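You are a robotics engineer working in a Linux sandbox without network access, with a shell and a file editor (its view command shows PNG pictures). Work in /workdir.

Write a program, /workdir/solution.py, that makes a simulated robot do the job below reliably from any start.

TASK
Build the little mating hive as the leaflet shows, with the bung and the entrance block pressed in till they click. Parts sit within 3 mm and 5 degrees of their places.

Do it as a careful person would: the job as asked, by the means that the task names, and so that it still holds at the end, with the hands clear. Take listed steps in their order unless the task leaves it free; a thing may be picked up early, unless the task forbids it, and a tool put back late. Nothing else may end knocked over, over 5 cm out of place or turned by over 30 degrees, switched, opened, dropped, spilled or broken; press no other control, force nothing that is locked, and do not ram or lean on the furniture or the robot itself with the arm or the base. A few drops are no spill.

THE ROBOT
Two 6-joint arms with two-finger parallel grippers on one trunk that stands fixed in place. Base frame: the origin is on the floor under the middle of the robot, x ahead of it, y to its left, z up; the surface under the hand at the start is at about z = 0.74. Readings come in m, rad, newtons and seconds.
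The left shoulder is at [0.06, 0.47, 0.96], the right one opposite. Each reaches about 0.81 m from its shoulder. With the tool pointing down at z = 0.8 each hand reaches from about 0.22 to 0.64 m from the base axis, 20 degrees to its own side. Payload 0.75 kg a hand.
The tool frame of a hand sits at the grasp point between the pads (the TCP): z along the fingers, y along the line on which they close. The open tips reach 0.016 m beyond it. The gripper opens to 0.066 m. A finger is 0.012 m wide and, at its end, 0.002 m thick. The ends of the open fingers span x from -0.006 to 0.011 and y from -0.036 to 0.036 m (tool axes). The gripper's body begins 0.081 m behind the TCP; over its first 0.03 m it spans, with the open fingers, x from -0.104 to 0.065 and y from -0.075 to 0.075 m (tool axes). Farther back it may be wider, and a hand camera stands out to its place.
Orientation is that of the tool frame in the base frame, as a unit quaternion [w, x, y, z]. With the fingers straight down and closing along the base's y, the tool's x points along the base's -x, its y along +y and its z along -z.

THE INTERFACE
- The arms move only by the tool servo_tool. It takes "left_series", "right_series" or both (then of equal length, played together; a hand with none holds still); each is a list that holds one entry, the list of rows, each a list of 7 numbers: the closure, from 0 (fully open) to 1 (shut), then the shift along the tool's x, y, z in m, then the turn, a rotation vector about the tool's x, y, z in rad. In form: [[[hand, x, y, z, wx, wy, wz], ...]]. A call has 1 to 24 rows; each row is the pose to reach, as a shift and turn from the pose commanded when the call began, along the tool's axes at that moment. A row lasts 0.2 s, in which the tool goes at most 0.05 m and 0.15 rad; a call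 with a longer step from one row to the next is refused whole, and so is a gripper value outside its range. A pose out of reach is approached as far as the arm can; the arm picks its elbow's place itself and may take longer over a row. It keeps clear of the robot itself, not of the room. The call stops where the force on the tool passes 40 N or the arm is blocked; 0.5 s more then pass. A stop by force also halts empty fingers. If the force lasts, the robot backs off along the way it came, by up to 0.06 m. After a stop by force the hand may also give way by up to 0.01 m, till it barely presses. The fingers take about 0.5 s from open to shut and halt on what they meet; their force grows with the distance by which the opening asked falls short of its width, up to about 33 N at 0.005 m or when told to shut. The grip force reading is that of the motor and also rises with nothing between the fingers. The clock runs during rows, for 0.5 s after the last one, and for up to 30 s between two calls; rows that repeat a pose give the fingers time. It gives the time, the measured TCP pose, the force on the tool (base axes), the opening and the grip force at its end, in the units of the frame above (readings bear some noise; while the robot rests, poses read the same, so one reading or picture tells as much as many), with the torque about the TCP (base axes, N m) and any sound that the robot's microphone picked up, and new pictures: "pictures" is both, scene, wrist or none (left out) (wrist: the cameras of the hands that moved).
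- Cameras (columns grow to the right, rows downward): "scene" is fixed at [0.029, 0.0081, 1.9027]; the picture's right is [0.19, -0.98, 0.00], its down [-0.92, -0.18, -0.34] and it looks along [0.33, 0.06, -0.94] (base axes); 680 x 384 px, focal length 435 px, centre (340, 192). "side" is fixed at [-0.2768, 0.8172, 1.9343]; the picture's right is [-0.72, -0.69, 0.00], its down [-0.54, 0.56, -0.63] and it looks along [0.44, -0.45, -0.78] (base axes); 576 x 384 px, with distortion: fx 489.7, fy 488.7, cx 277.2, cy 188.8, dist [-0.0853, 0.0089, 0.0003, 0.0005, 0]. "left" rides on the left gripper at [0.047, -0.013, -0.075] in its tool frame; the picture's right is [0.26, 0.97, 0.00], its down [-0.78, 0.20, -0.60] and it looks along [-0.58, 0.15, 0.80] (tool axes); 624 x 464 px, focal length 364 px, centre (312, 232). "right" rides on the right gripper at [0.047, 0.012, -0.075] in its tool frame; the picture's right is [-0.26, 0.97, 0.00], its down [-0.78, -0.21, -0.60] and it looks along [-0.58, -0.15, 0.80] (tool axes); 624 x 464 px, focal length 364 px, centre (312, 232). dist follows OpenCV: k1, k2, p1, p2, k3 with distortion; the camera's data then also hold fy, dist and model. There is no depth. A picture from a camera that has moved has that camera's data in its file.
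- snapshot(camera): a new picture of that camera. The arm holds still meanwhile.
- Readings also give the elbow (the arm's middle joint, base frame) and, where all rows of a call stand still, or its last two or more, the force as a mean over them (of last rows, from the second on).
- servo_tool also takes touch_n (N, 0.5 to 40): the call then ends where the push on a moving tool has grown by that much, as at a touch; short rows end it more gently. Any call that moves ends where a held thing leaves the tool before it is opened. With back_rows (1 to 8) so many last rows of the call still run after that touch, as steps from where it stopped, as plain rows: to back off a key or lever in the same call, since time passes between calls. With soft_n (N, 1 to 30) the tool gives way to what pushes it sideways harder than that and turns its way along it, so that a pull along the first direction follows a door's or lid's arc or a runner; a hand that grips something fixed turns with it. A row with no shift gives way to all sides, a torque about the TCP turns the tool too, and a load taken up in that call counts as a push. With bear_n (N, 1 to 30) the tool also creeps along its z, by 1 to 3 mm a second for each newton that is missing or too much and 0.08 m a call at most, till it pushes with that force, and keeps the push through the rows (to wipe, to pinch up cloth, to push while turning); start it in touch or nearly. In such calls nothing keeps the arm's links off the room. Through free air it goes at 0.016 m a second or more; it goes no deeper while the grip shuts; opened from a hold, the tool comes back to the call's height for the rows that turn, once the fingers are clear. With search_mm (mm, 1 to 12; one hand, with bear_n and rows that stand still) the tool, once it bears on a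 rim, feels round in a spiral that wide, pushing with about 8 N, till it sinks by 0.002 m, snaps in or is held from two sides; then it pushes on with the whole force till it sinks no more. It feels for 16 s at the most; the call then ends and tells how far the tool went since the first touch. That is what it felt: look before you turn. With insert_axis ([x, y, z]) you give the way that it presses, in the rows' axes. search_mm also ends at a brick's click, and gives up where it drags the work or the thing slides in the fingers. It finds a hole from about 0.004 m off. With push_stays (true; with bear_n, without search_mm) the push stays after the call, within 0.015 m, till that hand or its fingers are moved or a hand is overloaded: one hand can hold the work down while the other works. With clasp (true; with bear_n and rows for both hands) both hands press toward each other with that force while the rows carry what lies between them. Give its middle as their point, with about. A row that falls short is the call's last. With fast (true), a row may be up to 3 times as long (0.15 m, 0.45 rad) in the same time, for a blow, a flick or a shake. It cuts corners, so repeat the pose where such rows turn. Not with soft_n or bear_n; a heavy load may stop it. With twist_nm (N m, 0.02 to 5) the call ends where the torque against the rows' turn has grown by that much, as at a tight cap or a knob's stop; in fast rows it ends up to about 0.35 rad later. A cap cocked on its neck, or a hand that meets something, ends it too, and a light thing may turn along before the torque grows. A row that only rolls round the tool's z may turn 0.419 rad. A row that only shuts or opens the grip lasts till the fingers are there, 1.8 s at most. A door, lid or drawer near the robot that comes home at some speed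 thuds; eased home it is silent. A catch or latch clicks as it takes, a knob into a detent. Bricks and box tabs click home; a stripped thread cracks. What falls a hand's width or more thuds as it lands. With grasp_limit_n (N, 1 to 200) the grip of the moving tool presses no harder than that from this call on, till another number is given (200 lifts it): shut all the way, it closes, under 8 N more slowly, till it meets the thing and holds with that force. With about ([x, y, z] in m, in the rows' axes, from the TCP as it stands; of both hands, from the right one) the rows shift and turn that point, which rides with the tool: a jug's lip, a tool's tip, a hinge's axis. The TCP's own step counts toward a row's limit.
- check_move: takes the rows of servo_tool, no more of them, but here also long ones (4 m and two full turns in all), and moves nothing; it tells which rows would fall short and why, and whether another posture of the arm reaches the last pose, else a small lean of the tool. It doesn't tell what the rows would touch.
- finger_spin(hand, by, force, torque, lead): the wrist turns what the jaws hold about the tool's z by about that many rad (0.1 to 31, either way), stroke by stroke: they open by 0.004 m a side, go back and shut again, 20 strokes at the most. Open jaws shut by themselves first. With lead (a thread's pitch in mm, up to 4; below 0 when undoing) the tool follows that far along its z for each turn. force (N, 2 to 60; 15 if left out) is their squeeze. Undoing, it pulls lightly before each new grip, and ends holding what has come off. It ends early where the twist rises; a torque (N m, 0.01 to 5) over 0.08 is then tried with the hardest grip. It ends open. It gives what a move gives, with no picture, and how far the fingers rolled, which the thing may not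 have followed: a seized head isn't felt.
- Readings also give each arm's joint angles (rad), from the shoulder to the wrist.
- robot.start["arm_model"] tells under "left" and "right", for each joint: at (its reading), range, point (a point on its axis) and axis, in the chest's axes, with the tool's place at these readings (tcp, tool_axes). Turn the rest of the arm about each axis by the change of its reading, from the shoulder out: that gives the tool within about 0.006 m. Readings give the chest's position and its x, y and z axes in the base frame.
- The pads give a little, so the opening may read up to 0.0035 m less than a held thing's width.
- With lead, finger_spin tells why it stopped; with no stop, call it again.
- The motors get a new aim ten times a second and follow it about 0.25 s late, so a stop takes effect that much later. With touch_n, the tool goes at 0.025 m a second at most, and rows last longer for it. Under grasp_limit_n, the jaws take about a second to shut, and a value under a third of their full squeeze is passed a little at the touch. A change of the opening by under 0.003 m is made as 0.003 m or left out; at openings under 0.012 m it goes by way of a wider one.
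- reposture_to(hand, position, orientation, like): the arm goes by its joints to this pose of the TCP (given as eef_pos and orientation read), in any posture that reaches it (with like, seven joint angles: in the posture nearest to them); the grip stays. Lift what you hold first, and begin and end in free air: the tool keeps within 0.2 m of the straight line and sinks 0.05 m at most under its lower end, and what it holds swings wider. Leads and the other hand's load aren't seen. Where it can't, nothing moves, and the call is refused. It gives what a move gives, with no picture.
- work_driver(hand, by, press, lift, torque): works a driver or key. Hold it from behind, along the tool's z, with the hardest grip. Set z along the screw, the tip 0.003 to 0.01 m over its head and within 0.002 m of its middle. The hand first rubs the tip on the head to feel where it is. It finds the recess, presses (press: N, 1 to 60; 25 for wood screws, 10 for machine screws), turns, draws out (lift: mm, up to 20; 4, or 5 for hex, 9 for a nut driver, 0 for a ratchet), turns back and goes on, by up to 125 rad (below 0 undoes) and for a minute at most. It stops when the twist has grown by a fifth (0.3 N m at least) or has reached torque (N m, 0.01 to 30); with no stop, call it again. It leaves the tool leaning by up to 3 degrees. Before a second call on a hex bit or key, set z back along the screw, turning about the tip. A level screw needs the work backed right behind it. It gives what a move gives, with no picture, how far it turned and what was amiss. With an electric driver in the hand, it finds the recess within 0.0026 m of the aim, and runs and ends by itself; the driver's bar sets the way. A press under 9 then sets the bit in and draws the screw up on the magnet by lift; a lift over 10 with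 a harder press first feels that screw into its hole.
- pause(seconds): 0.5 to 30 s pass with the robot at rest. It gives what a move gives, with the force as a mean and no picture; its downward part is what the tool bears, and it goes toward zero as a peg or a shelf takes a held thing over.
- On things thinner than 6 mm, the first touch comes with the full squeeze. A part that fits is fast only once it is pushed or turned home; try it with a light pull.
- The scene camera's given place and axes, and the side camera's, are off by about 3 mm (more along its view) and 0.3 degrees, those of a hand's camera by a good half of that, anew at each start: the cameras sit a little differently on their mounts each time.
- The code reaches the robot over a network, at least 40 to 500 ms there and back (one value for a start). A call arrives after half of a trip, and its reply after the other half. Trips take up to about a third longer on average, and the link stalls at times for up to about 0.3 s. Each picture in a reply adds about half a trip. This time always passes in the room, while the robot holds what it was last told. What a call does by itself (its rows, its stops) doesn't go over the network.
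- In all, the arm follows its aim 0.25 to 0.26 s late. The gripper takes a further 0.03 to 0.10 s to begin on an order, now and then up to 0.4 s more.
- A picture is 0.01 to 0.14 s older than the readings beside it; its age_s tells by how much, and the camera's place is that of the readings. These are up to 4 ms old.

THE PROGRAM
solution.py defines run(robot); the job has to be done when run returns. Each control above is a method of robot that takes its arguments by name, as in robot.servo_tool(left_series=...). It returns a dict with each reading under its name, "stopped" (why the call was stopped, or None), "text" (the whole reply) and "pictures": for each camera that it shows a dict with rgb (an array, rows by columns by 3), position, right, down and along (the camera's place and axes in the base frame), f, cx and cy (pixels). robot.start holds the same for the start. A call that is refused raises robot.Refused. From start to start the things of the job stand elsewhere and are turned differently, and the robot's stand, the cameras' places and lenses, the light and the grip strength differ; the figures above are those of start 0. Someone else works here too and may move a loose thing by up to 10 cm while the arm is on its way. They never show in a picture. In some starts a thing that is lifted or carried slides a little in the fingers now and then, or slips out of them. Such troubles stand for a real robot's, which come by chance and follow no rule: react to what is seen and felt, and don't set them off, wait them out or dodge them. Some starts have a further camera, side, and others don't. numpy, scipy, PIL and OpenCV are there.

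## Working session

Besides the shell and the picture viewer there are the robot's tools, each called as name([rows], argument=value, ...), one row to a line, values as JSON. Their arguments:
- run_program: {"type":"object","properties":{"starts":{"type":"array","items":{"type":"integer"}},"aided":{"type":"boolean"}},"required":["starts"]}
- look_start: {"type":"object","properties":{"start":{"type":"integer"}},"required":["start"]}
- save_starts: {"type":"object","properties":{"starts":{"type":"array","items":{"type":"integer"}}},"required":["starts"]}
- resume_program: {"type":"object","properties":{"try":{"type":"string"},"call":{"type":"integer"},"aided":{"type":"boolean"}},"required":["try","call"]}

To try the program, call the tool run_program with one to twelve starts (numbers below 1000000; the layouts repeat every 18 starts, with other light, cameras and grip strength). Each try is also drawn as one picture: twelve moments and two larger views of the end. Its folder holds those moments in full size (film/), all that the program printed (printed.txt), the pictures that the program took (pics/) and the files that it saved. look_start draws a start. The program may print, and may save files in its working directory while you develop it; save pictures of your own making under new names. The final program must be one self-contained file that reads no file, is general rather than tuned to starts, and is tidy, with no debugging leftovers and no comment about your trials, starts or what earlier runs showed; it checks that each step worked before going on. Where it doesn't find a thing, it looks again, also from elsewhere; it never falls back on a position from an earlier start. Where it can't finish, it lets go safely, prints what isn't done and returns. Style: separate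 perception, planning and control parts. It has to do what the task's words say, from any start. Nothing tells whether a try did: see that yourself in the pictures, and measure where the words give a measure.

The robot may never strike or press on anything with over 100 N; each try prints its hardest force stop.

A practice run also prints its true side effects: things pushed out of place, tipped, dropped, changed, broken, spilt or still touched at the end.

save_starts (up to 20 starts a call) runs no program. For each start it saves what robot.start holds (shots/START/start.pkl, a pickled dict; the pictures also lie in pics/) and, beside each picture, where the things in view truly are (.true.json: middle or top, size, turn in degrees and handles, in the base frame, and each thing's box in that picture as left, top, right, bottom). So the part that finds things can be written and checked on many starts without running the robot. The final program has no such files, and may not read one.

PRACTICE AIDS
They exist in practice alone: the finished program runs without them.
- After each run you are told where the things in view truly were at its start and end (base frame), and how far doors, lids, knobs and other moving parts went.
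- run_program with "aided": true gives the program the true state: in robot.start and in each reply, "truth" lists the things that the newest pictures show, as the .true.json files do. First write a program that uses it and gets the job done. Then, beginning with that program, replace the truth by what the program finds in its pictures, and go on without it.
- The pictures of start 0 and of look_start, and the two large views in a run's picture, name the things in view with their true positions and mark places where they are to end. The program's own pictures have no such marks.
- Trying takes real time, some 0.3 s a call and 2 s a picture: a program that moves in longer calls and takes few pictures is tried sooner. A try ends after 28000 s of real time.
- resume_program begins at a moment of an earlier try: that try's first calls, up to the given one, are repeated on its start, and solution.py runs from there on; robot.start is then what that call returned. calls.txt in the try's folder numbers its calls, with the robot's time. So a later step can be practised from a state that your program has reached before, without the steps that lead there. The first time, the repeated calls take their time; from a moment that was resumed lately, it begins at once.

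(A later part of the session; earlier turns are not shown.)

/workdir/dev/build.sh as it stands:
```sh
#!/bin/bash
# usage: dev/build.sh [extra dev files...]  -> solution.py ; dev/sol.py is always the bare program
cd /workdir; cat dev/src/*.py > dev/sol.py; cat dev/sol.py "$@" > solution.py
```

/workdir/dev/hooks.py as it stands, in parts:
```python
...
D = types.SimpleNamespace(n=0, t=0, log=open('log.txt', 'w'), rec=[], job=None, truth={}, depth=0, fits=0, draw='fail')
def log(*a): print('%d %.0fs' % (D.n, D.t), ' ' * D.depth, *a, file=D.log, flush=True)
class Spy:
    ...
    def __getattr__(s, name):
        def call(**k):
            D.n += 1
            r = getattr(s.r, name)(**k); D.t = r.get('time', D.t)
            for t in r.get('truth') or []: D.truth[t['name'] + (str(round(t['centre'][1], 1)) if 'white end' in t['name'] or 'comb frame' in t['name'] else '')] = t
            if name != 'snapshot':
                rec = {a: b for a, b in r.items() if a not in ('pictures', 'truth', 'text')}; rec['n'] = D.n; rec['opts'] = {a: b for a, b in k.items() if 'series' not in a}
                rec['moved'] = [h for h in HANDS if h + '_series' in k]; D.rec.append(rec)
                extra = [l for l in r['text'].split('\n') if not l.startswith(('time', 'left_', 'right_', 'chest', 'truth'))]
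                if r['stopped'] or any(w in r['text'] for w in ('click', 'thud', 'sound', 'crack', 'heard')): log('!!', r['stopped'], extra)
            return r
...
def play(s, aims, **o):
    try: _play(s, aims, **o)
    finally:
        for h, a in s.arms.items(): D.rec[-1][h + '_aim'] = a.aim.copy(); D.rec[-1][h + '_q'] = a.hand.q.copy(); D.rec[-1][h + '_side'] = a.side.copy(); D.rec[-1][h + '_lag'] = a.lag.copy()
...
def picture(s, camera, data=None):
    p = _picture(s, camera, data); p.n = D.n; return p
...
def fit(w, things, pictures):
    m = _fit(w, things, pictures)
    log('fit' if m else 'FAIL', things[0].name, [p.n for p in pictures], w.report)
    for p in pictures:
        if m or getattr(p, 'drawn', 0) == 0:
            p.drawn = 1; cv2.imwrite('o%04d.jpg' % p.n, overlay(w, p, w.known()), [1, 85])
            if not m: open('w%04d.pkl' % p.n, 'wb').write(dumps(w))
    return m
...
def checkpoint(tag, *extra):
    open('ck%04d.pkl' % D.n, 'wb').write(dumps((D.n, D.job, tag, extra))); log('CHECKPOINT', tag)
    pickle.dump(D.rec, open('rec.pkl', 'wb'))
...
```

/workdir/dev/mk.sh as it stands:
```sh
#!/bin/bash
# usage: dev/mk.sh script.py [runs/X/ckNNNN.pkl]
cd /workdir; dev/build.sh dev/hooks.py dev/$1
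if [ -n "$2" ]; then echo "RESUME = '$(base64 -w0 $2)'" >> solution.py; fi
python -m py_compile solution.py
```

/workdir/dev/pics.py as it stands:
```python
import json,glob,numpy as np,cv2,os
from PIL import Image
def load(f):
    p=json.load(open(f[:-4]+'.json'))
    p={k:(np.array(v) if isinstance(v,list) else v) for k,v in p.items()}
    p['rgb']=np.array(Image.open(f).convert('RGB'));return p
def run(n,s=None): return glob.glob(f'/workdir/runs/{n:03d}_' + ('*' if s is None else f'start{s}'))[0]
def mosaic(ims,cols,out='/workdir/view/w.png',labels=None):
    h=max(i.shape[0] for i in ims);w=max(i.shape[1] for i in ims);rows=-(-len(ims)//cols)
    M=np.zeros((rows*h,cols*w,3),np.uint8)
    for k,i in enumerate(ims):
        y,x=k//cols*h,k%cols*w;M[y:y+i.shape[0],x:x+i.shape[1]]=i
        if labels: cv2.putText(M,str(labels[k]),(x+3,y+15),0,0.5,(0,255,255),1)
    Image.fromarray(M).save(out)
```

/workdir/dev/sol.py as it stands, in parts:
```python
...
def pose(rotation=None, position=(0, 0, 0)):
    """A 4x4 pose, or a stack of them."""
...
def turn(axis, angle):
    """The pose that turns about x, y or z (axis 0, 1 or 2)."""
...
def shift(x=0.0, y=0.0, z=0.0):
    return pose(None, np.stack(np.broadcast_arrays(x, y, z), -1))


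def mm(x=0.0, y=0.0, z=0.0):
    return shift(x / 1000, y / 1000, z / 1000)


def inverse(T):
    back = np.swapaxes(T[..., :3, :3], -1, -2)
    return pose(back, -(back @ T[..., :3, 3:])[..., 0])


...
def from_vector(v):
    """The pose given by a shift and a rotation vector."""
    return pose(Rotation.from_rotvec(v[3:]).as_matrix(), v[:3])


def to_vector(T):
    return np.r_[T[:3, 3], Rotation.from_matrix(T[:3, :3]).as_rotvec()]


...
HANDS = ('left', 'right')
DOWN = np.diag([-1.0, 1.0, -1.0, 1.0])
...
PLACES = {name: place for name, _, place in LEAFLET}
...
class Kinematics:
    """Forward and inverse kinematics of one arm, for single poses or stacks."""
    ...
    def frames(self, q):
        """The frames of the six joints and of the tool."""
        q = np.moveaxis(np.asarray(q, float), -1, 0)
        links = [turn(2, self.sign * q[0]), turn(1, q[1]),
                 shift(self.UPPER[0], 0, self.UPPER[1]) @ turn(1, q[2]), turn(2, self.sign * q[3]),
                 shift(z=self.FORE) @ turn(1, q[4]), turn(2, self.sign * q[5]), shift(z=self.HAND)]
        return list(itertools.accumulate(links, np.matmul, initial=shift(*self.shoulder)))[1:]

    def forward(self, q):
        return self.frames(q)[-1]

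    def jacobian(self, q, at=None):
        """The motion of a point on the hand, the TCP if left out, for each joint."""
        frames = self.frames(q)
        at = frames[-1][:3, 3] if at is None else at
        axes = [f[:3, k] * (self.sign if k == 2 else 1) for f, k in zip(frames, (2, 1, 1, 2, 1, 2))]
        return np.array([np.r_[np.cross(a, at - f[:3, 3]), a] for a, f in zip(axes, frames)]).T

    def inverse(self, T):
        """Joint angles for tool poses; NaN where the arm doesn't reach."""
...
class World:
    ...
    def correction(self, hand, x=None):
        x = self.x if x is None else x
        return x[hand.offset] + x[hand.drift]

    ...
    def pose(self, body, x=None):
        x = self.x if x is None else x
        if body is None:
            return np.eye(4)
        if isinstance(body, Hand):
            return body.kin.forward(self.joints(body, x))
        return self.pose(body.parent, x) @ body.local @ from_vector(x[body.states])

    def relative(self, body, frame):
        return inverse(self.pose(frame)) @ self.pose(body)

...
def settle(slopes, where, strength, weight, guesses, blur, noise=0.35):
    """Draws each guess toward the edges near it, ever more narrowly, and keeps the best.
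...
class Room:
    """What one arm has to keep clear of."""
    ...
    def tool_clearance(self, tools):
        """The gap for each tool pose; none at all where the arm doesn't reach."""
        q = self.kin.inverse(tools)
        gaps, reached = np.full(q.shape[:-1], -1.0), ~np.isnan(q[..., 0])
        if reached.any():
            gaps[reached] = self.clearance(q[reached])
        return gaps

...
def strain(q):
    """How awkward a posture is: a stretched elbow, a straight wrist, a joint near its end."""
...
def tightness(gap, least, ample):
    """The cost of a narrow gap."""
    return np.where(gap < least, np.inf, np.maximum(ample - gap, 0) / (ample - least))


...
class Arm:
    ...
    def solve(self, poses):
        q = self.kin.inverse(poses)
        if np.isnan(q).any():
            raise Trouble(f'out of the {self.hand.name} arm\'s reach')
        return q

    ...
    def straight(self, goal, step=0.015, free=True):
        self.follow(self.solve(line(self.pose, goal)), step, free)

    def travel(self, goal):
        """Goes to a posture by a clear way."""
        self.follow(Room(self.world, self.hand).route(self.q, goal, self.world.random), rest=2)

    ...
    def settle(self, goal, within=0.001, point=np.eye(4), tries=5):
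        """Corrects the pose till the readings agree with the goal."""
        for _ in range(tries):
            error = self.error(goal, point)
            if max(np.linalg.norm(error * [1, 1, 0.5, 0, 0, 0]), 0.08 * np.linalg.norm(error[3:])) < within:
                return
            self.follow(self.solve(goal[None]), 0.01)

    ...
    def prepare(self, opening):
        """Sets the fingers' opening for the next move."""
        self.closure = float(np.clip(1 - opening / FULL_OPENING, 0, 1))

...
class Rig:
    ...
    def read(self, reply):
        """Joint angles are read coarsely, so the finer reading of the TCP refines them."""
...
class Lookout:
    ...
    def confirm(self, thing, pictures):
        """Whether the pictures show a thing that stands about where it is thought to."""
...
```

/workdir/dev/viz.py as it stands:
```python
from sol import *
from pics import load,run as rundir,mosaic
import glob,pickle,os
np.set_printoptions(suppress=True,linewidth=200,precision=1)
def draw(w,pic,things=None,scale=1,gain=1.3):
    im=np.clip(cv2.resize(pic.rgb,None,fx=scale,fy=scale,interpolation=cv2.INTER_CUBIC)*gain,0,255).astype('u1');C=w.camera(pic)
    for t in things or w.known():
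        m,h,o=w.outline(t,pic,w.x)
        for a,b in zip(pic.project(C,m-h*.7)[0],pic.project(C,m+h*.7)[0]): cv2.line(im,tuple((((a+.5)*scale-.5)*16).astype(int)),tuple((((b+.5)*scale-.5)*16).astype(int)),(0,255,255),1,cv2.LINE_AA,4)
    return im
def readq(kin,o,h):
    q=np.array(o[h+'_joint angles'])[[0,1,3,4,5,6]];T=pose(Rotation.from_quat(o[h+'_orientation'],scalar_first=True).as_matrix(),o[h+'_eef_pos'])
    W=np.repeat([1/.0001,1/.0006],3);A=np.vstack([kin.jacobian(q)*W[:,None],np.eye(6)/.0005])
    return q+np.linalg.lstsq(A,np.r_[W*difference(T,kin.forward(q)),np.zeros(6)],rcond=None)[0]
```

View /workdir/view/w.png

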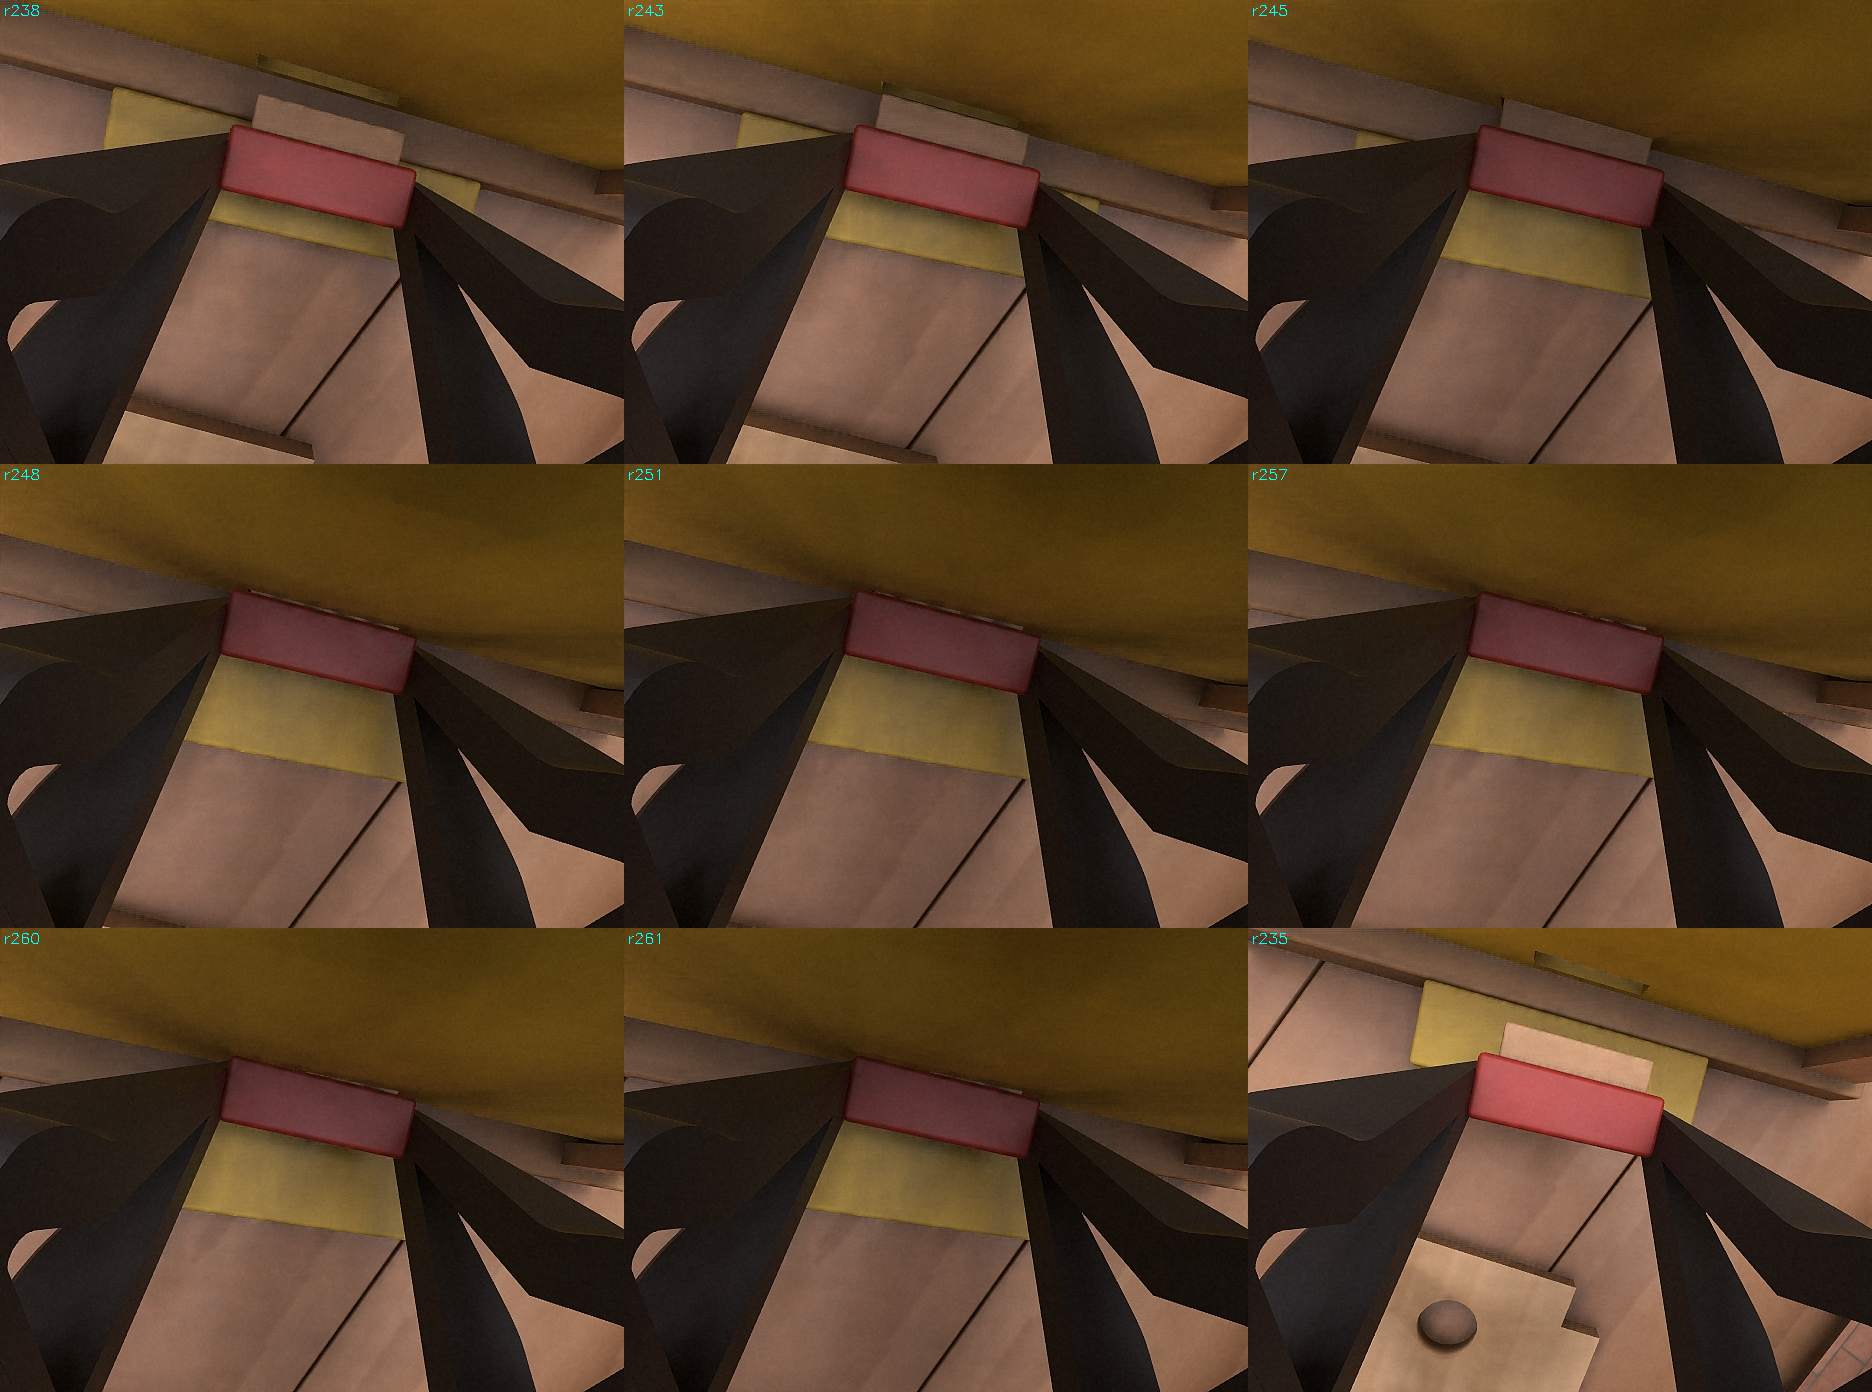

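```bash
cd /workdir/dev; cat > an8.py <<'E'
from viz import *
import sys
r=rundir(int(sys.argv[1]),sys.argv[2]); rec=pickle.load(open(r+'/rec.pkl','rb'))
np.set_printoptions(linewidth=220,precision=1,suppress=True)
for h in HANDS:
    k=Kinematics(h)
    for c in rec:
        if h in c['moved'] and int(sys.argv[3])<=c['n']<=int(sys.argv[4]):
            q=c[h+'_q'];W=np.r_[c[h+'_ft_force'],c[h+'_wrist_torque']]
            t1=-k.jacobian(q).T@W; t2=-k.jacobian(q,k.frames(q)[4][:3,3]).T@W
            print(h[0],c['n'],'q',(q*100).round().astype(int),'a-q',((c[h+'_aim']-q)*1e3).round().astype(int),'tcp',t1,'wc',t2,'M',W[3:])
E
python an8.py 17 1 222 260
```

```text
Traceback (most recent call last):
  File "/workdir/dev/an8.py", line 9, in <module>
    q=c[h+'_q'];W=np.r_[c[h+'_ft_force'],c[h+'_wrist_torque']]
      ~^^^^^^^^
KeyError: 'left_q'
```

```bash
cd /workdir/dev; sed -i "s/if h in c\['moved'\] and/if h in c['moved'] and h+'_q' in c and/" an8.py; python an8.py 17 1 222 260
```

```text
l 234 q [ 32  19 247 133  39 112] a-q [  3 -10  10  51  -8 -44] tcp [ 1.1 -1.2  3.7 -0.4  1.2  0.1] wc [ 0.  -2.8  2.1  0.1 -0.5  0.1] M [-0.3  0.2 -0.3]
l 237 q [ 39  34 241 160  35  90] a-q [ -3  25 -12  33   2 -37] tcp [-0.8  0.8 -3.1  0.5 -0.6  0. ] wc [-0.1  2.  -1.9  0.   0.3  0. ] M [ 0.3 -0.1  0.1]
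l 239 q [ 39  34 240 159  36  90] a-q [ -8  25 -12  38  11 -44] tcp [-1.4  0.2 -4.1  0.7 -0.6  0.1] wc [-0.4  1.7 -2.6  0.1  0.4  0.1] M [ 0.4 -0.2  0.1]
l 240 q [ 39  34 239 158  37  92] a-q [ -6  -8  -4  59   5 -63] tcp [-0.2 -2.4 -1.5  0.3  0.7  0.1] wc [-0.1 -1.8 -0.9  0.1  0.4  0.1] M [ 0.4 -0.2  0.1]
l 241 q [ 39  35 240 160  37  90] a-q [  5  27   5  46  -6 -44] tcp [ 0.3  1.9  2.3 -0.3 -0.4  0. ] wc [-0.   1.   1.4  0.  -0.3  0. ] M [-0.3  0.1 -0.1]
l 242 q [ 39  34 240 158  37  92] a-q [  6 -10  -9  60  -9 -58] tcp [ 0.1 -3.6 -2.7  0.3  0.4 -0.1] wc [ 0.2 -2.6 -1.7 -0.1 -0.3 -0.1] M [-0.3  0.1 -0.1]
l 244 q [ 41  36 238 159  35  93] a-q [  7  29 -17  36  -5 -34] tcp [ 0.6  0.8 -6.3  0.9 -0.8 -0. ] wc [ 1.5  3.2 -3.9  0.  -0.7 -0. ] M [-0.6  0.3 -0.3]
l 246 q [ 42  36 238 157  35  95] a-q [ 18   9 -24  45   9 -29] tcp [ 3.2 -1.3 -7.9  1.3  1.1  0.1] wc [ 3.6  1.7 -4.9  0.2 -0.5  0.1] M [-0.3  0.2 -0.4]
l 247 q [ 43  36 236 157  35  96] a-q [ 10   4 -19  47  15 -45] tcp [ 2.1 -2.2 -5.8  0.8  0.9  0. ] wc [ 2.3  0.  -3.6  0.  -0.4  0. ] M [-0.3  0.2 -0.2]
l 249 q [ 43  36 236 157  35  97] a-q [ 18   0 -25  56  18 -50] tcp [ 2.5 -4.1 -8.8  1.1  2.  -0.1] wc [ 3.  -0.8 -5.5 -0.1  0.6 -0.1] M [ 0.5 -0.1  0.3]
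l 250 q [ 44  36 236 158  36  96] a-q [ 17  -4 -24  43  16 -42] tcp [ 2.3 -2.9 -7.   1.   1.8 -0. ] wc [ 2.7 -0.3 -4.4  0.   0.6 -0. ] M [ 0.6 -0.1  0.2]
l 252 q [ 44  36 235 158  36  97] a-q [ 19  -7 -23  52  18 -52] tcp [ 3.1 -4.5 -8.   1.   2.3 -0.1] wc [ 3.4 -1.5 -5.  -0.1  0.4 -0.1] M [ 0.4 -0.   0.3]
l 253 q [ 44  36 235 159  36  96] a-q [ 22 -12 -26  38  24 -38] tcp [ 4.3 -3.6 -6.9  1.   3.   0. ] wc [ 4.2 -1.1 -4.3  0.1  0.5  0. ] M [ 0.6 -0.   0.1]
l 255 q [ 45  36 235 159  36  96] a-q [ 27 -15 -29  43  28 -41] tcp [ 4.5 -6.1 -9.6  1.2  3.2 -0.2] wc [ 4.6 -2.4 -5.9 -0.1  0.4 -0.2] M [ 0.3 -0.   0.3]
l 256 q [ 45  36 234 156  36  98] a-q [ 30 -19 -28  69  32 -63] tcp [  4.9  -6.7 -10.8   1.3   3.8  -0.2] wc [ 5.1 -2.6 -6.7 -0.2  1.1 -0.2] M [ 0.8 -0.4  0.7]
l 258 q [ 45  36 234 157  37  99] a-q [ 33 -22 -32  51  33 -62] tcp [  5.4  -6.8 -10.9   1.2   4.1  -0.4] wc [ 5.6 -2.7 -6.8 -0.4  1.3 -0.4] M [ 0.9 -0.4  0.9]
l 259 q [ 45  36 234 157  37 100] a-q [ 39 -26 -34  53  34 -67] tcp [  6.   -8.1 -12.4   1.4   4.5  -0.5] wc [ 6.2 -3.4 -7.7 -0.5  1.2 -0.5] M [ 0.9 -0.3  1. ]
r 222 q [ 85  76 129 128  59 156] a-q [ -3   9   2  15  -4 -16] tcp [-0.5  3.1  2.1 -0.6 -0.4 -0.1] wc [-0.5  2.3  1.3 -0.1 -0.4 -0.1] M [0.1 0.2 0.3]
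r 224 q [ 88  88 116 129  57 157] a-q [  3  10 -20   9  -4  -7] tcp [-2.2  1.2 -3.3  0.6 -2.9  0. ] wc [-0.   2.8 -1.7  0.  -0.4  0. ] M [0.  0.2 0.3]
r 225 q [ 88  89 115 129  56 157] a-q [  2  10 -14  27  -3 -19] tcp [-2.   1.3 -3.3  0.8 -2.7  0.1] wc [ 0.2  2.9 -1.7  0.2 -0.2  0.1] M [-0.1 -0.   0.2]
r 226 q [ 88  89 116 131  56 154] a-q [ 3  9 -2 12 -4 -3] tcp [ 1.1  3.2  3.1 -0.5  0.6  0.1] wc [ 0.2  2.   1.9  0.1 -0.3  0.1] M [-0.   0.1  0.3]
r 228 q [ 88  90 114 132  56 154] a-q [ -1  13  -7  20  -6 -20] tcp [-0.7  3.3  0.5 -0.1 -1.2  0.1] wc [ 0.1  3.2  0.5  0.1 -0.3  0.1] M [0.  0.1 0.3]
r 229 q [ 88  90 115 134  56 152] a-q [  1  23   5 -16  -2   6] tcp [ 1.4  8.5  8.1 -1.6  1.9  0.1] wc [-0.2  5.5  5.1  0.1  0.3  0.1] M [ 0.  -0.3 -0.2]
r 230 q [ 88  90 115 133  56 154] a-q [  1  43  13  -8  -5 -10] tcp [-0.5 12.5  7.7 -1.6 -0.   0.2] wc [-0.4  9.9  5.1  0.1  0.3  0.2] M [ 0.  -0.3 -0.1]
r 231 q [ 88  90 115 133  56 153] a-q [  2  59  21 -16  -6  -4] tcp [ 1.3 15.1 10.  -2.   0.2  0.2] wc [ 0.5 11.6  6.5  0.1 -0.5  0.2] M [0.1 0.1 0.5]
r 232 q [ 88  90 115 133  56 154] a-q [  1  76  28 -20  -5 -11] tcp [ 1.4 19.4 13.4 -2.7  0.4  0.3] wc [ 0.2 14.7  8.7  0.2 -0.6  0.3] M [0.2 0.  0.6]
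```

```bash
cd /workdir/dev; cat > an9.py <<'E'
from viz import *
import sys
from scipy.optimize import least_squares
np.set_printoptions(linewidth=220,precision=1,suppress=True)
for st in (1,2,6,12):
  rec=pickle.load(open(rundir(13,st)+'/rec.pkl','rb'))
  for h in HANDS:
    k=Kinematics(h);A=[];Q=[];S=[];W=[]
    for c in rec:
        if c['stopped']: break
        if h in c['moved'] and h+'_q' in c and c[h+'_width']>0.06:
            A.append(c[h+'_aim']);Q.append(c[h+'_q']);S.append(c[h+'_side']);W.append(np.r_[c[h+'_ft_force'],c[h+'_wrist_torque']])
    A,Q,S=map(np.array,(A,Q,S));T=k.forward(A);T0=pose(None,T[0,:3,3])
    if len(A)<8: continue
    TAU=np.array([-k.jacobian(q,k.frames(q)[4][:3,3]).T@w for q,w in zip(Q,W)])
    def res(p,useE=1):
        E=T0@from_vector(p[:6]*useE)@inverse(T0);a=k.inverse(E@T)
        return np.nan_to_num(a-Q-p[6:12]-p[12:18]*S)
    for useE in (0,1):
        f=least_squares(lambda p:np.r_[res(p,useE).ravel()/0.003,p[:12]/0.03],np.zeros(18),loss='soft_l1')
        print(st,h,len(A),'E',f.x[:6]*1e3,'bias',f.x[6:12]*1e3,'play',f.x[12:]*1e3,'rms',res(f.x,useE).std(0)*1e3)
    if st==1 and h=='left':
        R=res(f.x)
        for q,r,a in zip(Q,R,A): print('   ',(q*100).round().astype(int),((a-q)*1e3).round().astype(int),(r*1e3).round().astype(int))
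E
python an9.py
```

```text
1 left 17 E [0. 0. 0. 0. 0. 0.] bias [  1.2  -3.7   3.8   1.1 -13.4  -5. ] play [ 3.  17.7  6.6  9.1  3.3  4.6] rms [ 3.   8.5  4.7  7.   3.2 10.7]
1 left 17 E [ 0.5 -0.5  6.3 -2.  -8.5  0.7] bias [  0.6 -17.8  -9.2  -2.    3.1   3.5] play [ 3.  17.7  7.1  4.6  4.3  3.4] rms [2.4 4.4 2.9 2.7 2.9 7.8]
    [-90 -60 219   1 151  -1] [  3 -23  18  -6  -7   6] [ 0 10  1 -1  4  1]
    [ 38  17 184  66 105  -9] [  1  10   2  10 -17 -13] [-3 -2  3 -1 -2  2]
    [ 51  30 191  67 131 -16] [  6  15  12   9 -11  -9] [ 2  0  3  1 -5  4]
    [ 87  55 163  23 152 153] [-2 16  9  7 -6 -3] [-1  2  1 -1  3 -4]
    [ 56  38 216  52 102  61] [  0 -16  11  12 -18 -15] [ 1 -2  7  0 -1 -1]
    [ 58  42 219  55  97  58] [  9  26   5  14 -18  -8] [ 4  3  2  1 -2  7]
    [ 58  42 219  55  96  58] [ 11  23 -11  12 -17  -1] [ 6  1  0 -1 -1  7]
    [ 59  41 218  54  97  59] [  6  -8 -11  11 -13 -10] [ 1  5  0  7 -5 -1]
    [ 63  48 221  61  87  55] [  3  29   1  16 -12 -18] [-2  5  1 -1  4 -1]
    [  33   13  225   31   98 -122] [ -1 -12  -4  13 -12 -15] [-5  4  2  5  0 -6]
    [ 43  44 159   0 113  78] [ -1  -9   3   1 -11 -28] [ -2  -3  -2   2   4 -30]
    [ 43  39 150   0 127  78] [ -1 -36   2   1 -14   2] [-2 -9  0  1 -2  0]
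    [ 35  31 153  33 166 -52] [ -2 -33  13   1  -8  -9] [ 0 -6 -4 -1  2 -2]
    [ 13  44 134 -24 144 -26] [ -2   6   0  -8 -21  13] [ 0 -2 -4  0 -1  2]
    [  24   45  155  -71  133 -223] [ -3  14   8 -16 -12   9] [ 0  1 -4 -7  4 -2]
    [ 27  41 146   3 127 187] [ -3   8  13  -6 -15   0] [ 0 -2 -3  0 -4  1]
    [ 41  28 178 -61 130   5] [  0  11  11 -10  -7  18] [ 2 -2 -1 -1  2  1]
2 left 15 E [0. 0. 0. 0. 0. 0.] bias [ -0.7 -10.    6.8  -1.7 -14.9   1.5] play [ 1.7 17.2  5.4  5.2  2.3  7.2] rms [2.6 5.3 6.  4.5 5.4 7.1]
2 left 15 E [-1.  -1.4  5.9 -3.6 -3.8  1.5] bias [  1.5 -22.4  -2.9  -0.1   2.1   3.9] play [ 2.5 15.3  7.7  3.9  2.9  5.2] rms [2.1 4.5 4.3 3.  4.5 3.2]
2 right 8 E [0. 0. 0. 0. 0. 0.] bias [  0.4  -6.7   3.   12.8  -7.1 -12.6] play [ 0.  16.5  8.2  1.9  2.1  1.6] rms [2.  5.  4.3 8.2 3.6 9.3]
2 right 8 E [ 0.1 -0.8  5.6 -7.5 -9.4  0.7] bias [ -0.6 -14.1  -1.6  -4.6  -5.7  -0.9] play [ 1.8 16.2  5.2  2.2  1.9  2. ] rms [1.6 5.  2.5 1.5 2.4 2.8]
6 left 18 E [0. 0. 0. 0. 0. 0.] bias [ -0.1  -6.9  -0.4  -2.4 -12.1   2.3] play [ 2.8 18.8  4.7  3.2  3.6  3.3] rms [2.9 5.8 6.2 3.9 3.9 4.3]
6 left 18 E [ 0.2 -0.1  1.9 -7.5 -1.7 -0.5] bias [ -0.5 -14.8  -7.    2.4  -2.6  -0.6] play [ 3.4 17.8  5.7  2.8  4.1  2.6] rms [2.4 5.9 5.5 2.6 3.4 3.1]
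12 left 23 E [0. 0. 0. 0. 0. 0.] bias [  0.3  -1.2  -1.   -3.1 -13.    7.6] play [ 2.  18.5  5.7  6.4  4.   3.4] rms [4.1 6.4 6.8 3.7 4.7 5.9]
12 left 23 E [-1.7 -0.4  3.3 -4.8  2.7  1.6] bias [  1.8 -10.7  -4.9   1.8  -0.9   5.9] play [ 2.8 16.   7.   4.7  4.8  1.1] rms [3.3 5.9 5.4 3.2 3.6 4.5]
```

```bash
cd /workdir/dev; cat > an9.py <<'E'
from viz import *
import sys
from scipy.optimize import least_squares
np.set_printoptions(linewidth=220,precision=1,suppress=True)
for st in (1,2,6,12):
  rec=pickle.load(open(rundir(13,st)+'/rec.pkl','rb'));s0=pickle.load(open(f'/workdir/shots/{st}/start.pkl','rb'))
  for h in HANDS:
    k=Kinematics(h);A=[];Q=[];S=[]
    for c in rec:
        if c['stopped']: break
        if h in c['moved'] and h+'_q' in c and c[h+'_width']>0.03:
            A.append(c[h+'_aim']);Q.append(c[h+'_q']);S.append(c[h+'_side'])
    A,Q,S=map(np.array,(A,Q,S));T=k.forward(A)
    M=pose(Rotation.from_quat(np.roll(s0[h+'_orientation'],-1)).as_matrix(),s0[h+'_eef_pos']);T0=pose(None,M[:3,3])
    E1=M@inverse(T0@DOWN)
    if len(A)<6: continue
    print(st,h,len(A),s0[h+'_eef_pos'],np.array(s0[h+'_eef_pos'])*1e3,to_vector(inverse(T0)@E1@T0)*1e3)
    for name,Ef in (('none',lambda p:np.eye(4)),('meas',lambda p:E1),('free',lambda p:T0@from_vector(p[:6])@inverse(T0))):
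        def res(p): return np.nan_to_num(k.inverse(Ef(p)@T)-Q-p[6:12]-p[12:18]*S)
        f=least_squares(lambda p:np.r_[res(p).ravel()/0.003,p[:6]/0.03,p[6:12]/[.002,.01,.005,.002,.003,.001]],np.zeros(18),loss='soft_l1')
        print('  ',name,'E',f.x[:6]*1e3,'bias',f.x[6:12]*1e3,'play',f.x[12:]*1e3,'rms',np.sqrt((res(f.x)**2).mean(0))*1e3)
E
python an9.py
```

```text
1 left 49 [0.4091, 0.1976, 0.9744] [409.1 197.6 974.4] [ 0.  0.  0.  8.  8. -2.]
   none E [0. 0. 0. 0. 0. 0.] bias [ -1.2  -0.8   1.3  -1.7 -13.2  -0.4] play [ 2.1 16.2  7.5  6.4  3.3  3. ] rms [ 2.8  8.3  5.  14.   6.3 17.1]
   meas E [0. 0. 0. 0. 0. 0.] bias [-0.6 -3.5 -2.4 -7.5  0.3  1.2] play [ 1.3 18.2  6.8  8.2  3.8  1.7] rms [4.4 5.  4.4 9.3 5.8 9. ]
   free E [ 0.3 -0.7  8.5 -3.2 -5.6 -1.4] bias [ -0.  -18.9  -6.    0.2   2.7  -0.1] play [ 1.8 18.9  6.8  3.1  4.4  2.7] rms [2.5 4.1 4.2 2.9 4.1 5.5]
2 left 49 [0.3811, 0.1715, 0.9739] [381.1 171.5 973.9] [ 0.  0.  0. 10. 10. -2.]
   none E [0. 0. 0. 0. 0. 0.] bias [ -0.6  -8.8   5.2  -4.8 -16.8   5.7] play [ 2.  16.4  8.   3.7  3.1  4.9] rms [2.1 7.5 5.7 6.2 5.8 7.4]
   meas E [0. 0. 0. 0. 0. 0.] bias [ -0.   -7.3   0.5 -10.5  -0.3   5.2] play [ 1.9 16.9  6.5  1.7  4.   3.9] rms [4.6 4.5 3.7 4.3 5.3 5.4]
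   free E [ 0.7 -0.8  9.4 -5.7 -3.9 -0.4] bias [ -0.  -23.7  -4.8   0.8   2.2   0.6] play [ 2.1 17.3  6.7  2.7  4.1  3.8] rms [1.9 5.1 3.3 3.3 5.1 3.6]
2 right 8 [0.4097, -0.2029, 0.9749] [ 409.7 -202.9  974.9] [ 0.  0.  0. -6.  8.  2.]
   none E [0. 0. 0. 0. 0. 0.] bias [ 0.2 -6.6  2.7 11.5 -6.4 -9.7] play [ 0.2 16.5  8.1  2.3  2.3  2.1] rms [2.  5.2 4.4 8.1 3.8 9.4]
   meas E [0. 0. 0. 0. 0. 0.] bias [ 0.7 -4.2 -3.9  4.9  1.  -0.4] play [-0.5 17.4  5.6  1.8  2.7  2.2] rms [6.9 3.8 2.6 8.7 2.4 9.4]
   free E [ 0.1 -0.4  5.2 -4.1 -7.8  1.4] bias [ -0.  -14.5  -2.6  -1.4  -3.7  -0.1] play [ 1.8 16.2  5.8  2.6  2.   2.4] rms [1.6 5.3 2.5 1.9 2.4 2.7]
6 left 54 [0.266, 0.1173, 1.0883] [ 266.   117.3 1088.3] [ 0.  0.  0. 10.  6.  0.]
   none E [0. 0. 0. 0. 0. 0.] bias [  0.5  -8.8  -0.7  -4.1 -12.6   1.9] play [ 3.  17.4  5.3  1.3  3.9  1.3] rms [2.1 7.1 6.6 4.5 4.6 4.6]
   meas E [0. 0. 0. 0. 0. 0.] bias [ -0.2 -11.4   0.3 -11.3  -2.4   5.5] play [ 2.9 17.9  6.2  0.6  4.4  1.1] rms [2.8 7.9 6.  8.8 5.1 6.7]
   free E [-0.3  0.8  7.  -6.5 -5.  -1.3] bias [ -0.  -20.4  -7.3  -0.1  -1.3  -0.4] play [ 3.1 18.2  5.6  1.4  4.2  1.2] rms [2.3 5.7 5.2 2.4 4.1 3.6]
12 left 62 [0.2724, 0.0998, 1.0871] [ 272.4   99.8 1087.1] [ 0.  0.  0. 10.  6.  0.]
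   none E [0. 0. 0. 0. 0. 0.] bias [ -0.5  -3.9  -1.5  -5.8 -12.5   4.1] play [ 2.1 19.2  6.   2.5  4.   3.3] rms [3.2 6.6 6.4 3.8 4.8 5.4]
   meas E [0. 0. 0. 0. 0. 0.] bias [-0.9 -5.7 -1.3 -9.5 -0.5  5.5] play [ 1.9 18.4  5.9  2.8  4.4  2.4] rms [3.9 7.2 7.  6.9 4.9 5.9]
   free E [-0.9  0.7  6.6 -6.5 -1.8 -2. ] bias [ -0.  -15.5  -5.2  -0.9  -2.3  -0.2] play [ 2.4 18.4  6.2  2.2  4.   2.7] rms [2.8 6.1 6.3 2.8 4.5 4.6]
```

```bash
cd /workdir; python - <<'E'
p='dev/hooks.py';s=open(p).read()
s=s.replace("""if r['stopped'] or any(w in r['text'] for w in ('click', 'thud', 'sound', 'crack', 'heard')): log('!!', r['stopped'], extra)""","""extra = [l for l in extra if l.strip()]
                if r['stopped'] or extra: log('!!', r['stopped'], extra, [a for a in r if not a.startswith(('left_', 'right_', 'chest', 'time', 'text', 'pictures', 'stopped'))])""")
open(p,'w').write(s)
E
cat > dev/s4.py <<'E'
KP=np.array([155,260,230,80,80,20.])
def rd(h):
    r=D.rec[-1]; return np.array(r[h+'_ft_force'])
def loaded(arm,q,force,point):
    tau=arm.kin.jacobian(q,(arm.kin.forward(q)@point)[:3,3])[:3].T@force
    give=tau/KP
    return q-arm.world.correction(arm.hand)+arm.lag[:,0]+give+np.clip(give,-arm.lag[:,1],arm.lag[:,1])
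def script(job, tag,*extra):
    w=job.world; L,R=job.left,job.right; F=lambda: w.pose(job.floor); b=w['block']; fw=w['front wall']
    hive=lambda v: F()[:3,:3].T@v
    place=lambda: F()@shift(x=w.relative(w['front wall'],job.floor)[0,3])@PLACES['block']@mm(z=.8)
    tool=lambda out,up=0,x=0: place()@mm(x,-out,up)@w.relative(L.hand,b)
    TIP=mm(3,0,16)
    def look(cams=('left',)):
        pics=[job.rig.picture(c) for c in cams]
        w.fit([b,fw,job.floor],pics)
        log('block at',to_vector(inverse(place())@w.pose(b))*1e3,'wall',to_vector(inverse(PLACES['front wall'])@w.relative(w['front wall'],job.floor))*1e3)
    def show(t):
        log(t,'L',to_vector(inverse(place())@w.pose(b))*1e3,'F',hive(rd('left')),'R',(w.relative(R.hand,job.floor)@TIP)[:3,3]*1e3,'F',hive(rd('right')),'w %.1f'%(R.hand.opening*1e3))
    if tag=='held':
        wd=8
        opts=np.array([mm(x,64.3-wd/2*np.cos(t),115.8-wd/2*np.sin(t))@turn(0,-t)@mm(z=4*abs(np.sin(l)))@turn(1,l)@turn(2,r)@DOWN@inverse(TIP) for x in (-15,0,15) for t in np.radians([30,40,50,60]) for l in np.radians(range(-40,41,10)) for r in (0,np.pi)])
        room=Room(w,R.hand,[w['back wall']],0.008,other_arm=False)
        cost=strain(R.kin.inverse(F()@opts))+tightness(room.tool_clearance(F()@opts),0.003,0.012)*.3+np.abs((opts@TIP)[:,0,3])*5; log(np.sort(cost)[:9]*100)
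        T=opts[np.argmin(cost)]; log(T[:3,2]*100,T[:3,0]*100,(T@TIP)[:3,3]*1e3)
        out=lambda d: F()@mm(0,d*.7,d*.7)@T
        R.prepare(0.008); R.travel(R.solve(out(40)))
        job.lookout.confirm(job.floor,[job.rig.picture('right')])
        R.straight(out(12),0.01); R.settle(out(8),0.001,TIP,tries=2)
        job.lookout.confirm(job.floor,[job.rig.picture('right')])
        R.settle(out(5),0.001,TIP,tries=2)
        R.straight(out(0),0.004,False); show('touch'); log(R.q*100)
        qR=R.solve(out(0))
        for n in (4,8):
            job.rig.play({R:[loaded(R,qR,F()[:3,:3]@[0,-.3*n,-n],TIP)]*3}); show(n)
        qR=R.q
        L.travel(L.solve(tool(35,25))); look(HANDS)
        L.straight(tool(16,3),0.008); look()
        point=w.relative(b,L.hand)
        for o in (14,12): L.settle(tool(o,1),0.0004,point,2)
        checkpoint('near',qR); tag='near'; extra=(qR,)
    if tag=='near':
        qR,=extra
        L.straight(tool(1,0),0.003,False); show('tap'); look()
        point=w.relative(b,L.hand)@mm(0,5,8); qL=L.solve(tool(0,0))
        for n in range(3,34,3):
            job.rig.play({L:[loaded(L,qL,F()[:3,:3]@[0,n,-2],point)]*3,R:[loaded(R,qR,F()[:3,:3]@[0,-max(.8*n-3,2),-8-.3*n],TIP)]*3}); show(n)
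            if n%9==0: look()
            if 'click' in job.rig.heard: break
        look(HANDS)
E
dev/mk.sh s4.py runs/016_start1/ck0221.pkl
```

```text
(no output)
```

resume_program(try="016_start1", call=221)

```text
start 1: the program ran to its end; ended at 403 s after 37 calls; force stops 0; side effects: nuc front is still touched; nuc back is still touched; nuc door is still touched; picture: runs/018_start1/film.png
truly, at the start (base frame, m): hive floor middle [0.479, 0.13, 0.81], turned -115.0 degrees; blue back wall middle [0.591, 0.481, 0.798], turned -84.0 degrees; white end wall middle [0.476, 0.537, 0.798], turned -84.0 degrees; white end wall middle [0.491, 0.402, 0.798], turned -84.0 degrees; yellow front wall middle [0.543, 0.476, 0.798], turned -84.0 degrees; green feeder middle [0.29, 0.137, 0.788], turned -26.0 degrees; white queen excluder middle [0.252, -0.309, 0.801], turned -96.0 degrees; small comb frame middle [0.272, -0.122, 0.805], turned -96.0 degrees; small comb frame middle [0.267, -0.169, 0.805], turned -96.0 degrees; small comb frame middle [0.262, -0.216, 0.805], turned -96.0 degrees; small comb frame middle [0.257, -0.263, 0.805], turned -96.0 degrees; crown board middle [0.306, 0.462, 0.751], turned -74.0 degrees; red hive roof middle [0.494, -0.193, 0.763], turned 177.0 degrees; red entrance block middle [0.219, 0.242, 0.748], turned -69.0 degrees; feed hole bung middle [0.296, 0.255, 0.751], turned 28.0 degrees; comb holder middle [0.262, -0.216, 0.788], turned -96.0 degrees
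truly, at the end (base frame, m): hive floor middle [0.386, 0.189, 0.811], turned -162.0 degrees; blue back wall middle [0.408, 0.122, 0.806], turned -162.0 degrees; white end wall middle [0.491, 0.209, 0.807], turned -72.0 degrees; white end wall middle [0.29, 0.141, 0.806], turned -72.0 degrees; yellow front wall middle [0.373, 0.227, 0.812], turned -162.0 degrees; green feeder middle [0.236, 0.04, 0.788], turned -1.0 degrees; white queen excluder middle [0.252, -0.309, 0.801], turned -96.0 degrees; small comb frame middle [0.272, -0.122, 0.805], turned -96.0 degrees; small comb frame middle [0.267, -0.169, 0.805], turned -96.0 degrees; small comb frame middle [0.262, -0.216, 0.805], turned -96.0 degrees; small comb frame middle [0.257, -0.263, 0.805], turned -96.0 degrees; crown board middle [0.306, 0.462, 0.751], turned -74.0 degrees; red hive roof middle [0.494, -0.193, 0.763], turned 177.0 degrees; red entrance block middle [0.369, 0.239, 0.771], turned -159.0 degrees; feed hole bung middle [0.422, 0.659, 0.751], turned -176.0 degrees; board holder middle [0.537, 0.475, 0.751], turned -84.0 degrees
```

```bash
cd /workdir; cat runs/018_start1/log.txt | cut -c1-220
```

```text
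221 0s  [13.4 13.5 15.  16.1 20.2 20.9 22.5 23.1 24.3]
221 0s  [-34.2 -81.4 -47. ] [ 94.  -29.6 -17.1] [ 15.   63.5 113. ]
222 363s  !! None ["right joints allow a turn about the tool's z of: [3.316, -2.618]"] ["right joints allow a turn about the tool's z of"]
223 363s  fit floor [223] 0.95 chi 3/6 1.00x23 1.00x25 0.91x25
224 364s  !! None ["right joints allow a turn about the tool's z of: [3.316, -2.618]"] ["right joints allow a turn about the tool's z of"]
225 366s  !! None ["right joints allow a turn about the tool's z of: [3.316, -2.618]"] ["right joints allow a turn about the tool's z of"]
226 366s  fit floor [226] 0.97 chi 2/6 1.00x14 1.00x24 0.95x25
227 367s  !! None ["right joints allow a turn about the tool's z of: [3.316, -2.618]"] ["right joints allow a turn about the tool's z of"]
228 368s  !! None ["right joints allow a turn about the tool's z of: [3.316, -2.618]"] ["right joints allow a turn about the tool's z of"]
228 368s  touch L [-120.  -377.1   16.6   21.5   -3.9 -448.6] F [-5.8 -2.7 -8.1] R [ 14.2  65.2 114.2] F [20.2 11.2  6.1] w 7.6
228 368s  [ 84.7  90.4 116.5 140.5  65.2 -39.3]
229 369s  !! None ["right joints allow a turn about the tool's z of: [3.316, -2.618]"] ["right joints allow a turn about the tool's z of"]
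229 369s  4 L [-120.  -377.    16.7   21.5   -3.7 -448.7] F [-5.5 -2.7 -7.3] R [ 14.6  66.  112.8] F [0.8 2.3 5.5] w 7.8
230 370s  !! None ["right joints allow a turn about the tool's z of: [3.316, -2.618]"] ["right joints allow a turn about the tool's z of"]
230 370s  8 L [-120.1 -377.2   16.9   20.3   -3.3 -449.3] F [-5.3 -2.9 -7. ] R [23.  66.4 88.9] F [4.1 5.4 4.1] w 7.6
231 374s  !! None ["left joints allow a turn about the tool's z of: [3.84, -2.094]"] ["left joints allow a turn about the tool's z of"]
232 377s  !! None ["left joints allow a turn about the tool's z of: [4.189, -1.92]"] ["left joints allow a turn about the tool's z of"]
234 377s  fit block [233, 234] 0.90 chi 9/19 0.95x41 0.98x64 0.84x131
234 377s  block at [ -3.5 -35.3  28.9  -4.7  14.4   9.9] wall [ 0.4 -0.4  0.8  1.   2.1 -1.5]
235 380s  !! None ["left joints allow a turn about the tool's z of: [4.014, -2.094]"] ["left joints allow a turn about the tool's z of"]
236 380s  fit block [236] 0.92 chi 13/13 0.92x41 0.95x69 0.89x27
236 380s  block at [  2.3 -17.2  -1.3 -10.    0.1  -8.2] wall [ 0.4 -0.4  0.8  0.6  2.3 -1.8]
237 382s  !! None ["left joints allow a turn about the tool's z of: [4.014, -2.094]"] ["left joints allow a turn about the tool's z of"]
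238 383s  !! None ["left joints allow a turn about the tool's z of: [4.014, -2.094]"] ["left joints allow a turn about the tool's z of"]
239 384s  !! None ["left joints allow a turn about the tool's z of: [4.014, -2.094]"] ["left joints allow a turn about the tool's z of"]
240 384s  !! None ["left joints allow a turn about the tool's z of: [4.014, -2.094]"] ["left joints allow a turn about the tool's z of"]
240 384s  CHECKPOINT near
241 386s  !! None ["left joints allow a turn about the tool's z of: [4.014, -2.094]"] ["left joints allow a turn about the tool's z of"]
241 386s  tap L [-0.6 -2.6 -1.1 -0.1  0.7 -2.1] F [  9.1 -10.5  10.7] R [24.5 66.2 85.1] F [2.8 3.  3. ] w 7.4
242 386s  fit block [242] 0.79 chi 5/6 0.99x25 1.00x19 0.03x12
242 386s  block at [-0.5 -3.4 -1.8 -1.3 -1.2  0.8] wall [ 0.4 -0.4  0.8  0.5  2.3 -1.9]
243 388s  !! None ["left joints allow a turn about the tool's z of: [4.014, -2.094]", "right joints allow a turn about the tool's z of: [3.316, -2.618]"] ["left joints allow a turn about the tool's z of", "right joints a
243 388s  3 L [ 0.7 -1.8 -1.4 -2.3 -5.4 -2.7] F [ 3.2 -6.6 -0.8] R [32.8 67.3 66. ] F [-3.4 -1.7  3.1] w 7.6
244 389s  !! None ["left joints allow a turn about the tool's z of: [4.014, -2.094]", "right joints allow a turn about the tool's z of: [3.316, -2.618]"] ["left joints allow a turn about the tool's z of", "right joints a
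244 389s  6 L [ 0.5 -0.2 -0.8  2.2 -1.8 -4.6] F [ 2.9 -9.  -1.2] R [34.1 67.9 63.4] F [-5.9  0.1  3.5] w 7.6
245 390s  !! None ["left joints allow a turn about the tool's z of: [4.014, -2.094]", "right joints allow a turn about the tool's z of: [3.316, -2.618]"] ["left joints allow a turn about the tool's z of", "right joints a
245 390s  9 L [ 0.   1.7  0.5  8.9 -1.2 -5.8] F [  3.  -11.7  -1.1] R [36.1 68.9 58.6] F [3.  5.8 4.1] w 7.3
246 390s  FAIL block [246] 0.55 chi 0/3 1.00x11 0.12x13
246 390s  block at [-0.   1.7  0.5  8.9 -1.1 -5.7] wall [ 0.4 -0.4  0.8  0.5  2.3 -1.9]
247 392s  !! None ["left joints allow a turn about the tool's z of: [4.014, -2.094]", "right joints allow a turn about the tool's z of: [3.316, -2.618]"] ["left joints allow a turn about the tool's z of", "right joints a
247 392s  12 L [ 0.2  2.5  0.8  9.9 -0.8 -7.5] F [  2.6 -14.2  -3.6] R [37.2 69.4 56.9] F [3.  7.3 4.6] w 7.1
248 393s  !! None ["left joints allow a turn about the tool's z of: [4.014, -2.094]", "right joints allow a turn about the tool's z of: [3.316, -2.618]"] ["left joints allow a turn about the tool's z of", "right joints a
248 393s  15 L [-1.3  3.9  1.8 16.2  5.7 -8. ] F [ -0.5 -15.2  -3.8] R [38.  70.2 56.4] F [12.8 14.2  7.8] w 6.9
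249 395s  !! None ["left joints allow a turn about the tool's z of: [4.014, -2.094]", "right joints allow a turn about the tool's z of: [3.316, -2.618]"] ["left joints allow a turn about the tool's z of", "right joints a
249 395s  18 L [ -1.3   4.1   1.9  10.8   2.1 -10.8] F [  3.3 -20.4  -4.2] R [38.  70.4 56.1] F [ 3.1 12.8  6.6] w 6.9
250 395s  fit block [250] 0.77 chi 13/4 1.00x11 0.68x28
250 395s  block at [-1.1  2.7  1.1  7.2  1.  -8.4] wall [ 0.4 -0.4  0.8  0.5  2.2 -1.9]
251 396s  !! None ["left joints allow a turn about the tool's z of: [4.014, -2.094]", "right joints allow a turn about the tool's z of: [3.316, -2.618]"] ["left joints allow a turn about the tool's z of", "right joints a
251 396s  21 L [ -0.4   4.4   2.   12.8  -1.2 -13.7] F [  2.1 -20.6  -7.3] R [39.2 70.9 53.2] F [ 3.4 18.   7. ] w 6.4
252 398s  !! None ["left joints allow a turn about the tool's z of: [4.014, -2.094]", "right joints allow a turn about the tool's z of: [3.316, -2.618]"] ["left joints allow a turn about the tool's z of", "right joints a
252 398s  24 L [ -0.2   5.5   2.5  15.5   2.8 -20.8] F [ -0.5 -22.8  -8.1] R [40.7 71.2 50. ] F [14.  23.2  7.7] w 6.3
253 399s  !! None ["left joints allow a turn about the tool's z of: [4.014, -2.094]", "right joints allow a turn about the tool's z of: [3.316, -2.618]"] ["left joints allow a turn about the tool's z of", "right joints a
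253 399s  27 L [ -0.2   6.2   3.   17.3   5.6 -26.4] F [ -1.4 -26.7  -6.1] R [41.4 71.5 48.8] F [-3.6 20.   5.6] w 5.9
254 399s  FAIL block [254] 0.37 chi 7/4 0.70x11 0.27x36
254 399s  block at [ -0.3   6.2   3.   17.4   5.6 -26.4] wall [ 0.4 -0.4  0.8  0.5  2.2 -1.9]
255 401s  !! None ["left joints allow a turn about the tool's z of: [4.014, -2.094]", "right joints allow a turn about the tool's z of: [3.316, -2.618]"] ["left joints allow a turn about the tool's z of", "right joints a
255 401s  30 L [ -1.    7.6   4.   22.9  11.7 -35.1] F [ -1.4 -27.6  -5. ] R [42.1 72.2 45.7] F [ 7.2 26.8  7.8] w 5.7
256 402s  !! None ["left joints allow a turn about the tool's z of: [4.014, -2.094]", "right joints allow a turn about the tool's z of: [3.316, -2.618]"] ["left joints allow a turn about the tool's z of", "right joints a
256 402s  33 L [ -1.2   8.4   4.5  24.5  13.1 -36.8] F [  0.2 -31.5  -9.4] R [42.3 72.7 44.6] F [ 2.9 27.3  5.9] w 5.7
258 402s  FAIL block [257, 258] 0.22 chi 1/7 0.67x11 0.13x55
258 402s  block at [ -1.2   8.4   4.5  24.5  13.1 -36.8] wall [ 0.4 -0.4  0.8  0.5  2.2 -1.9]
```

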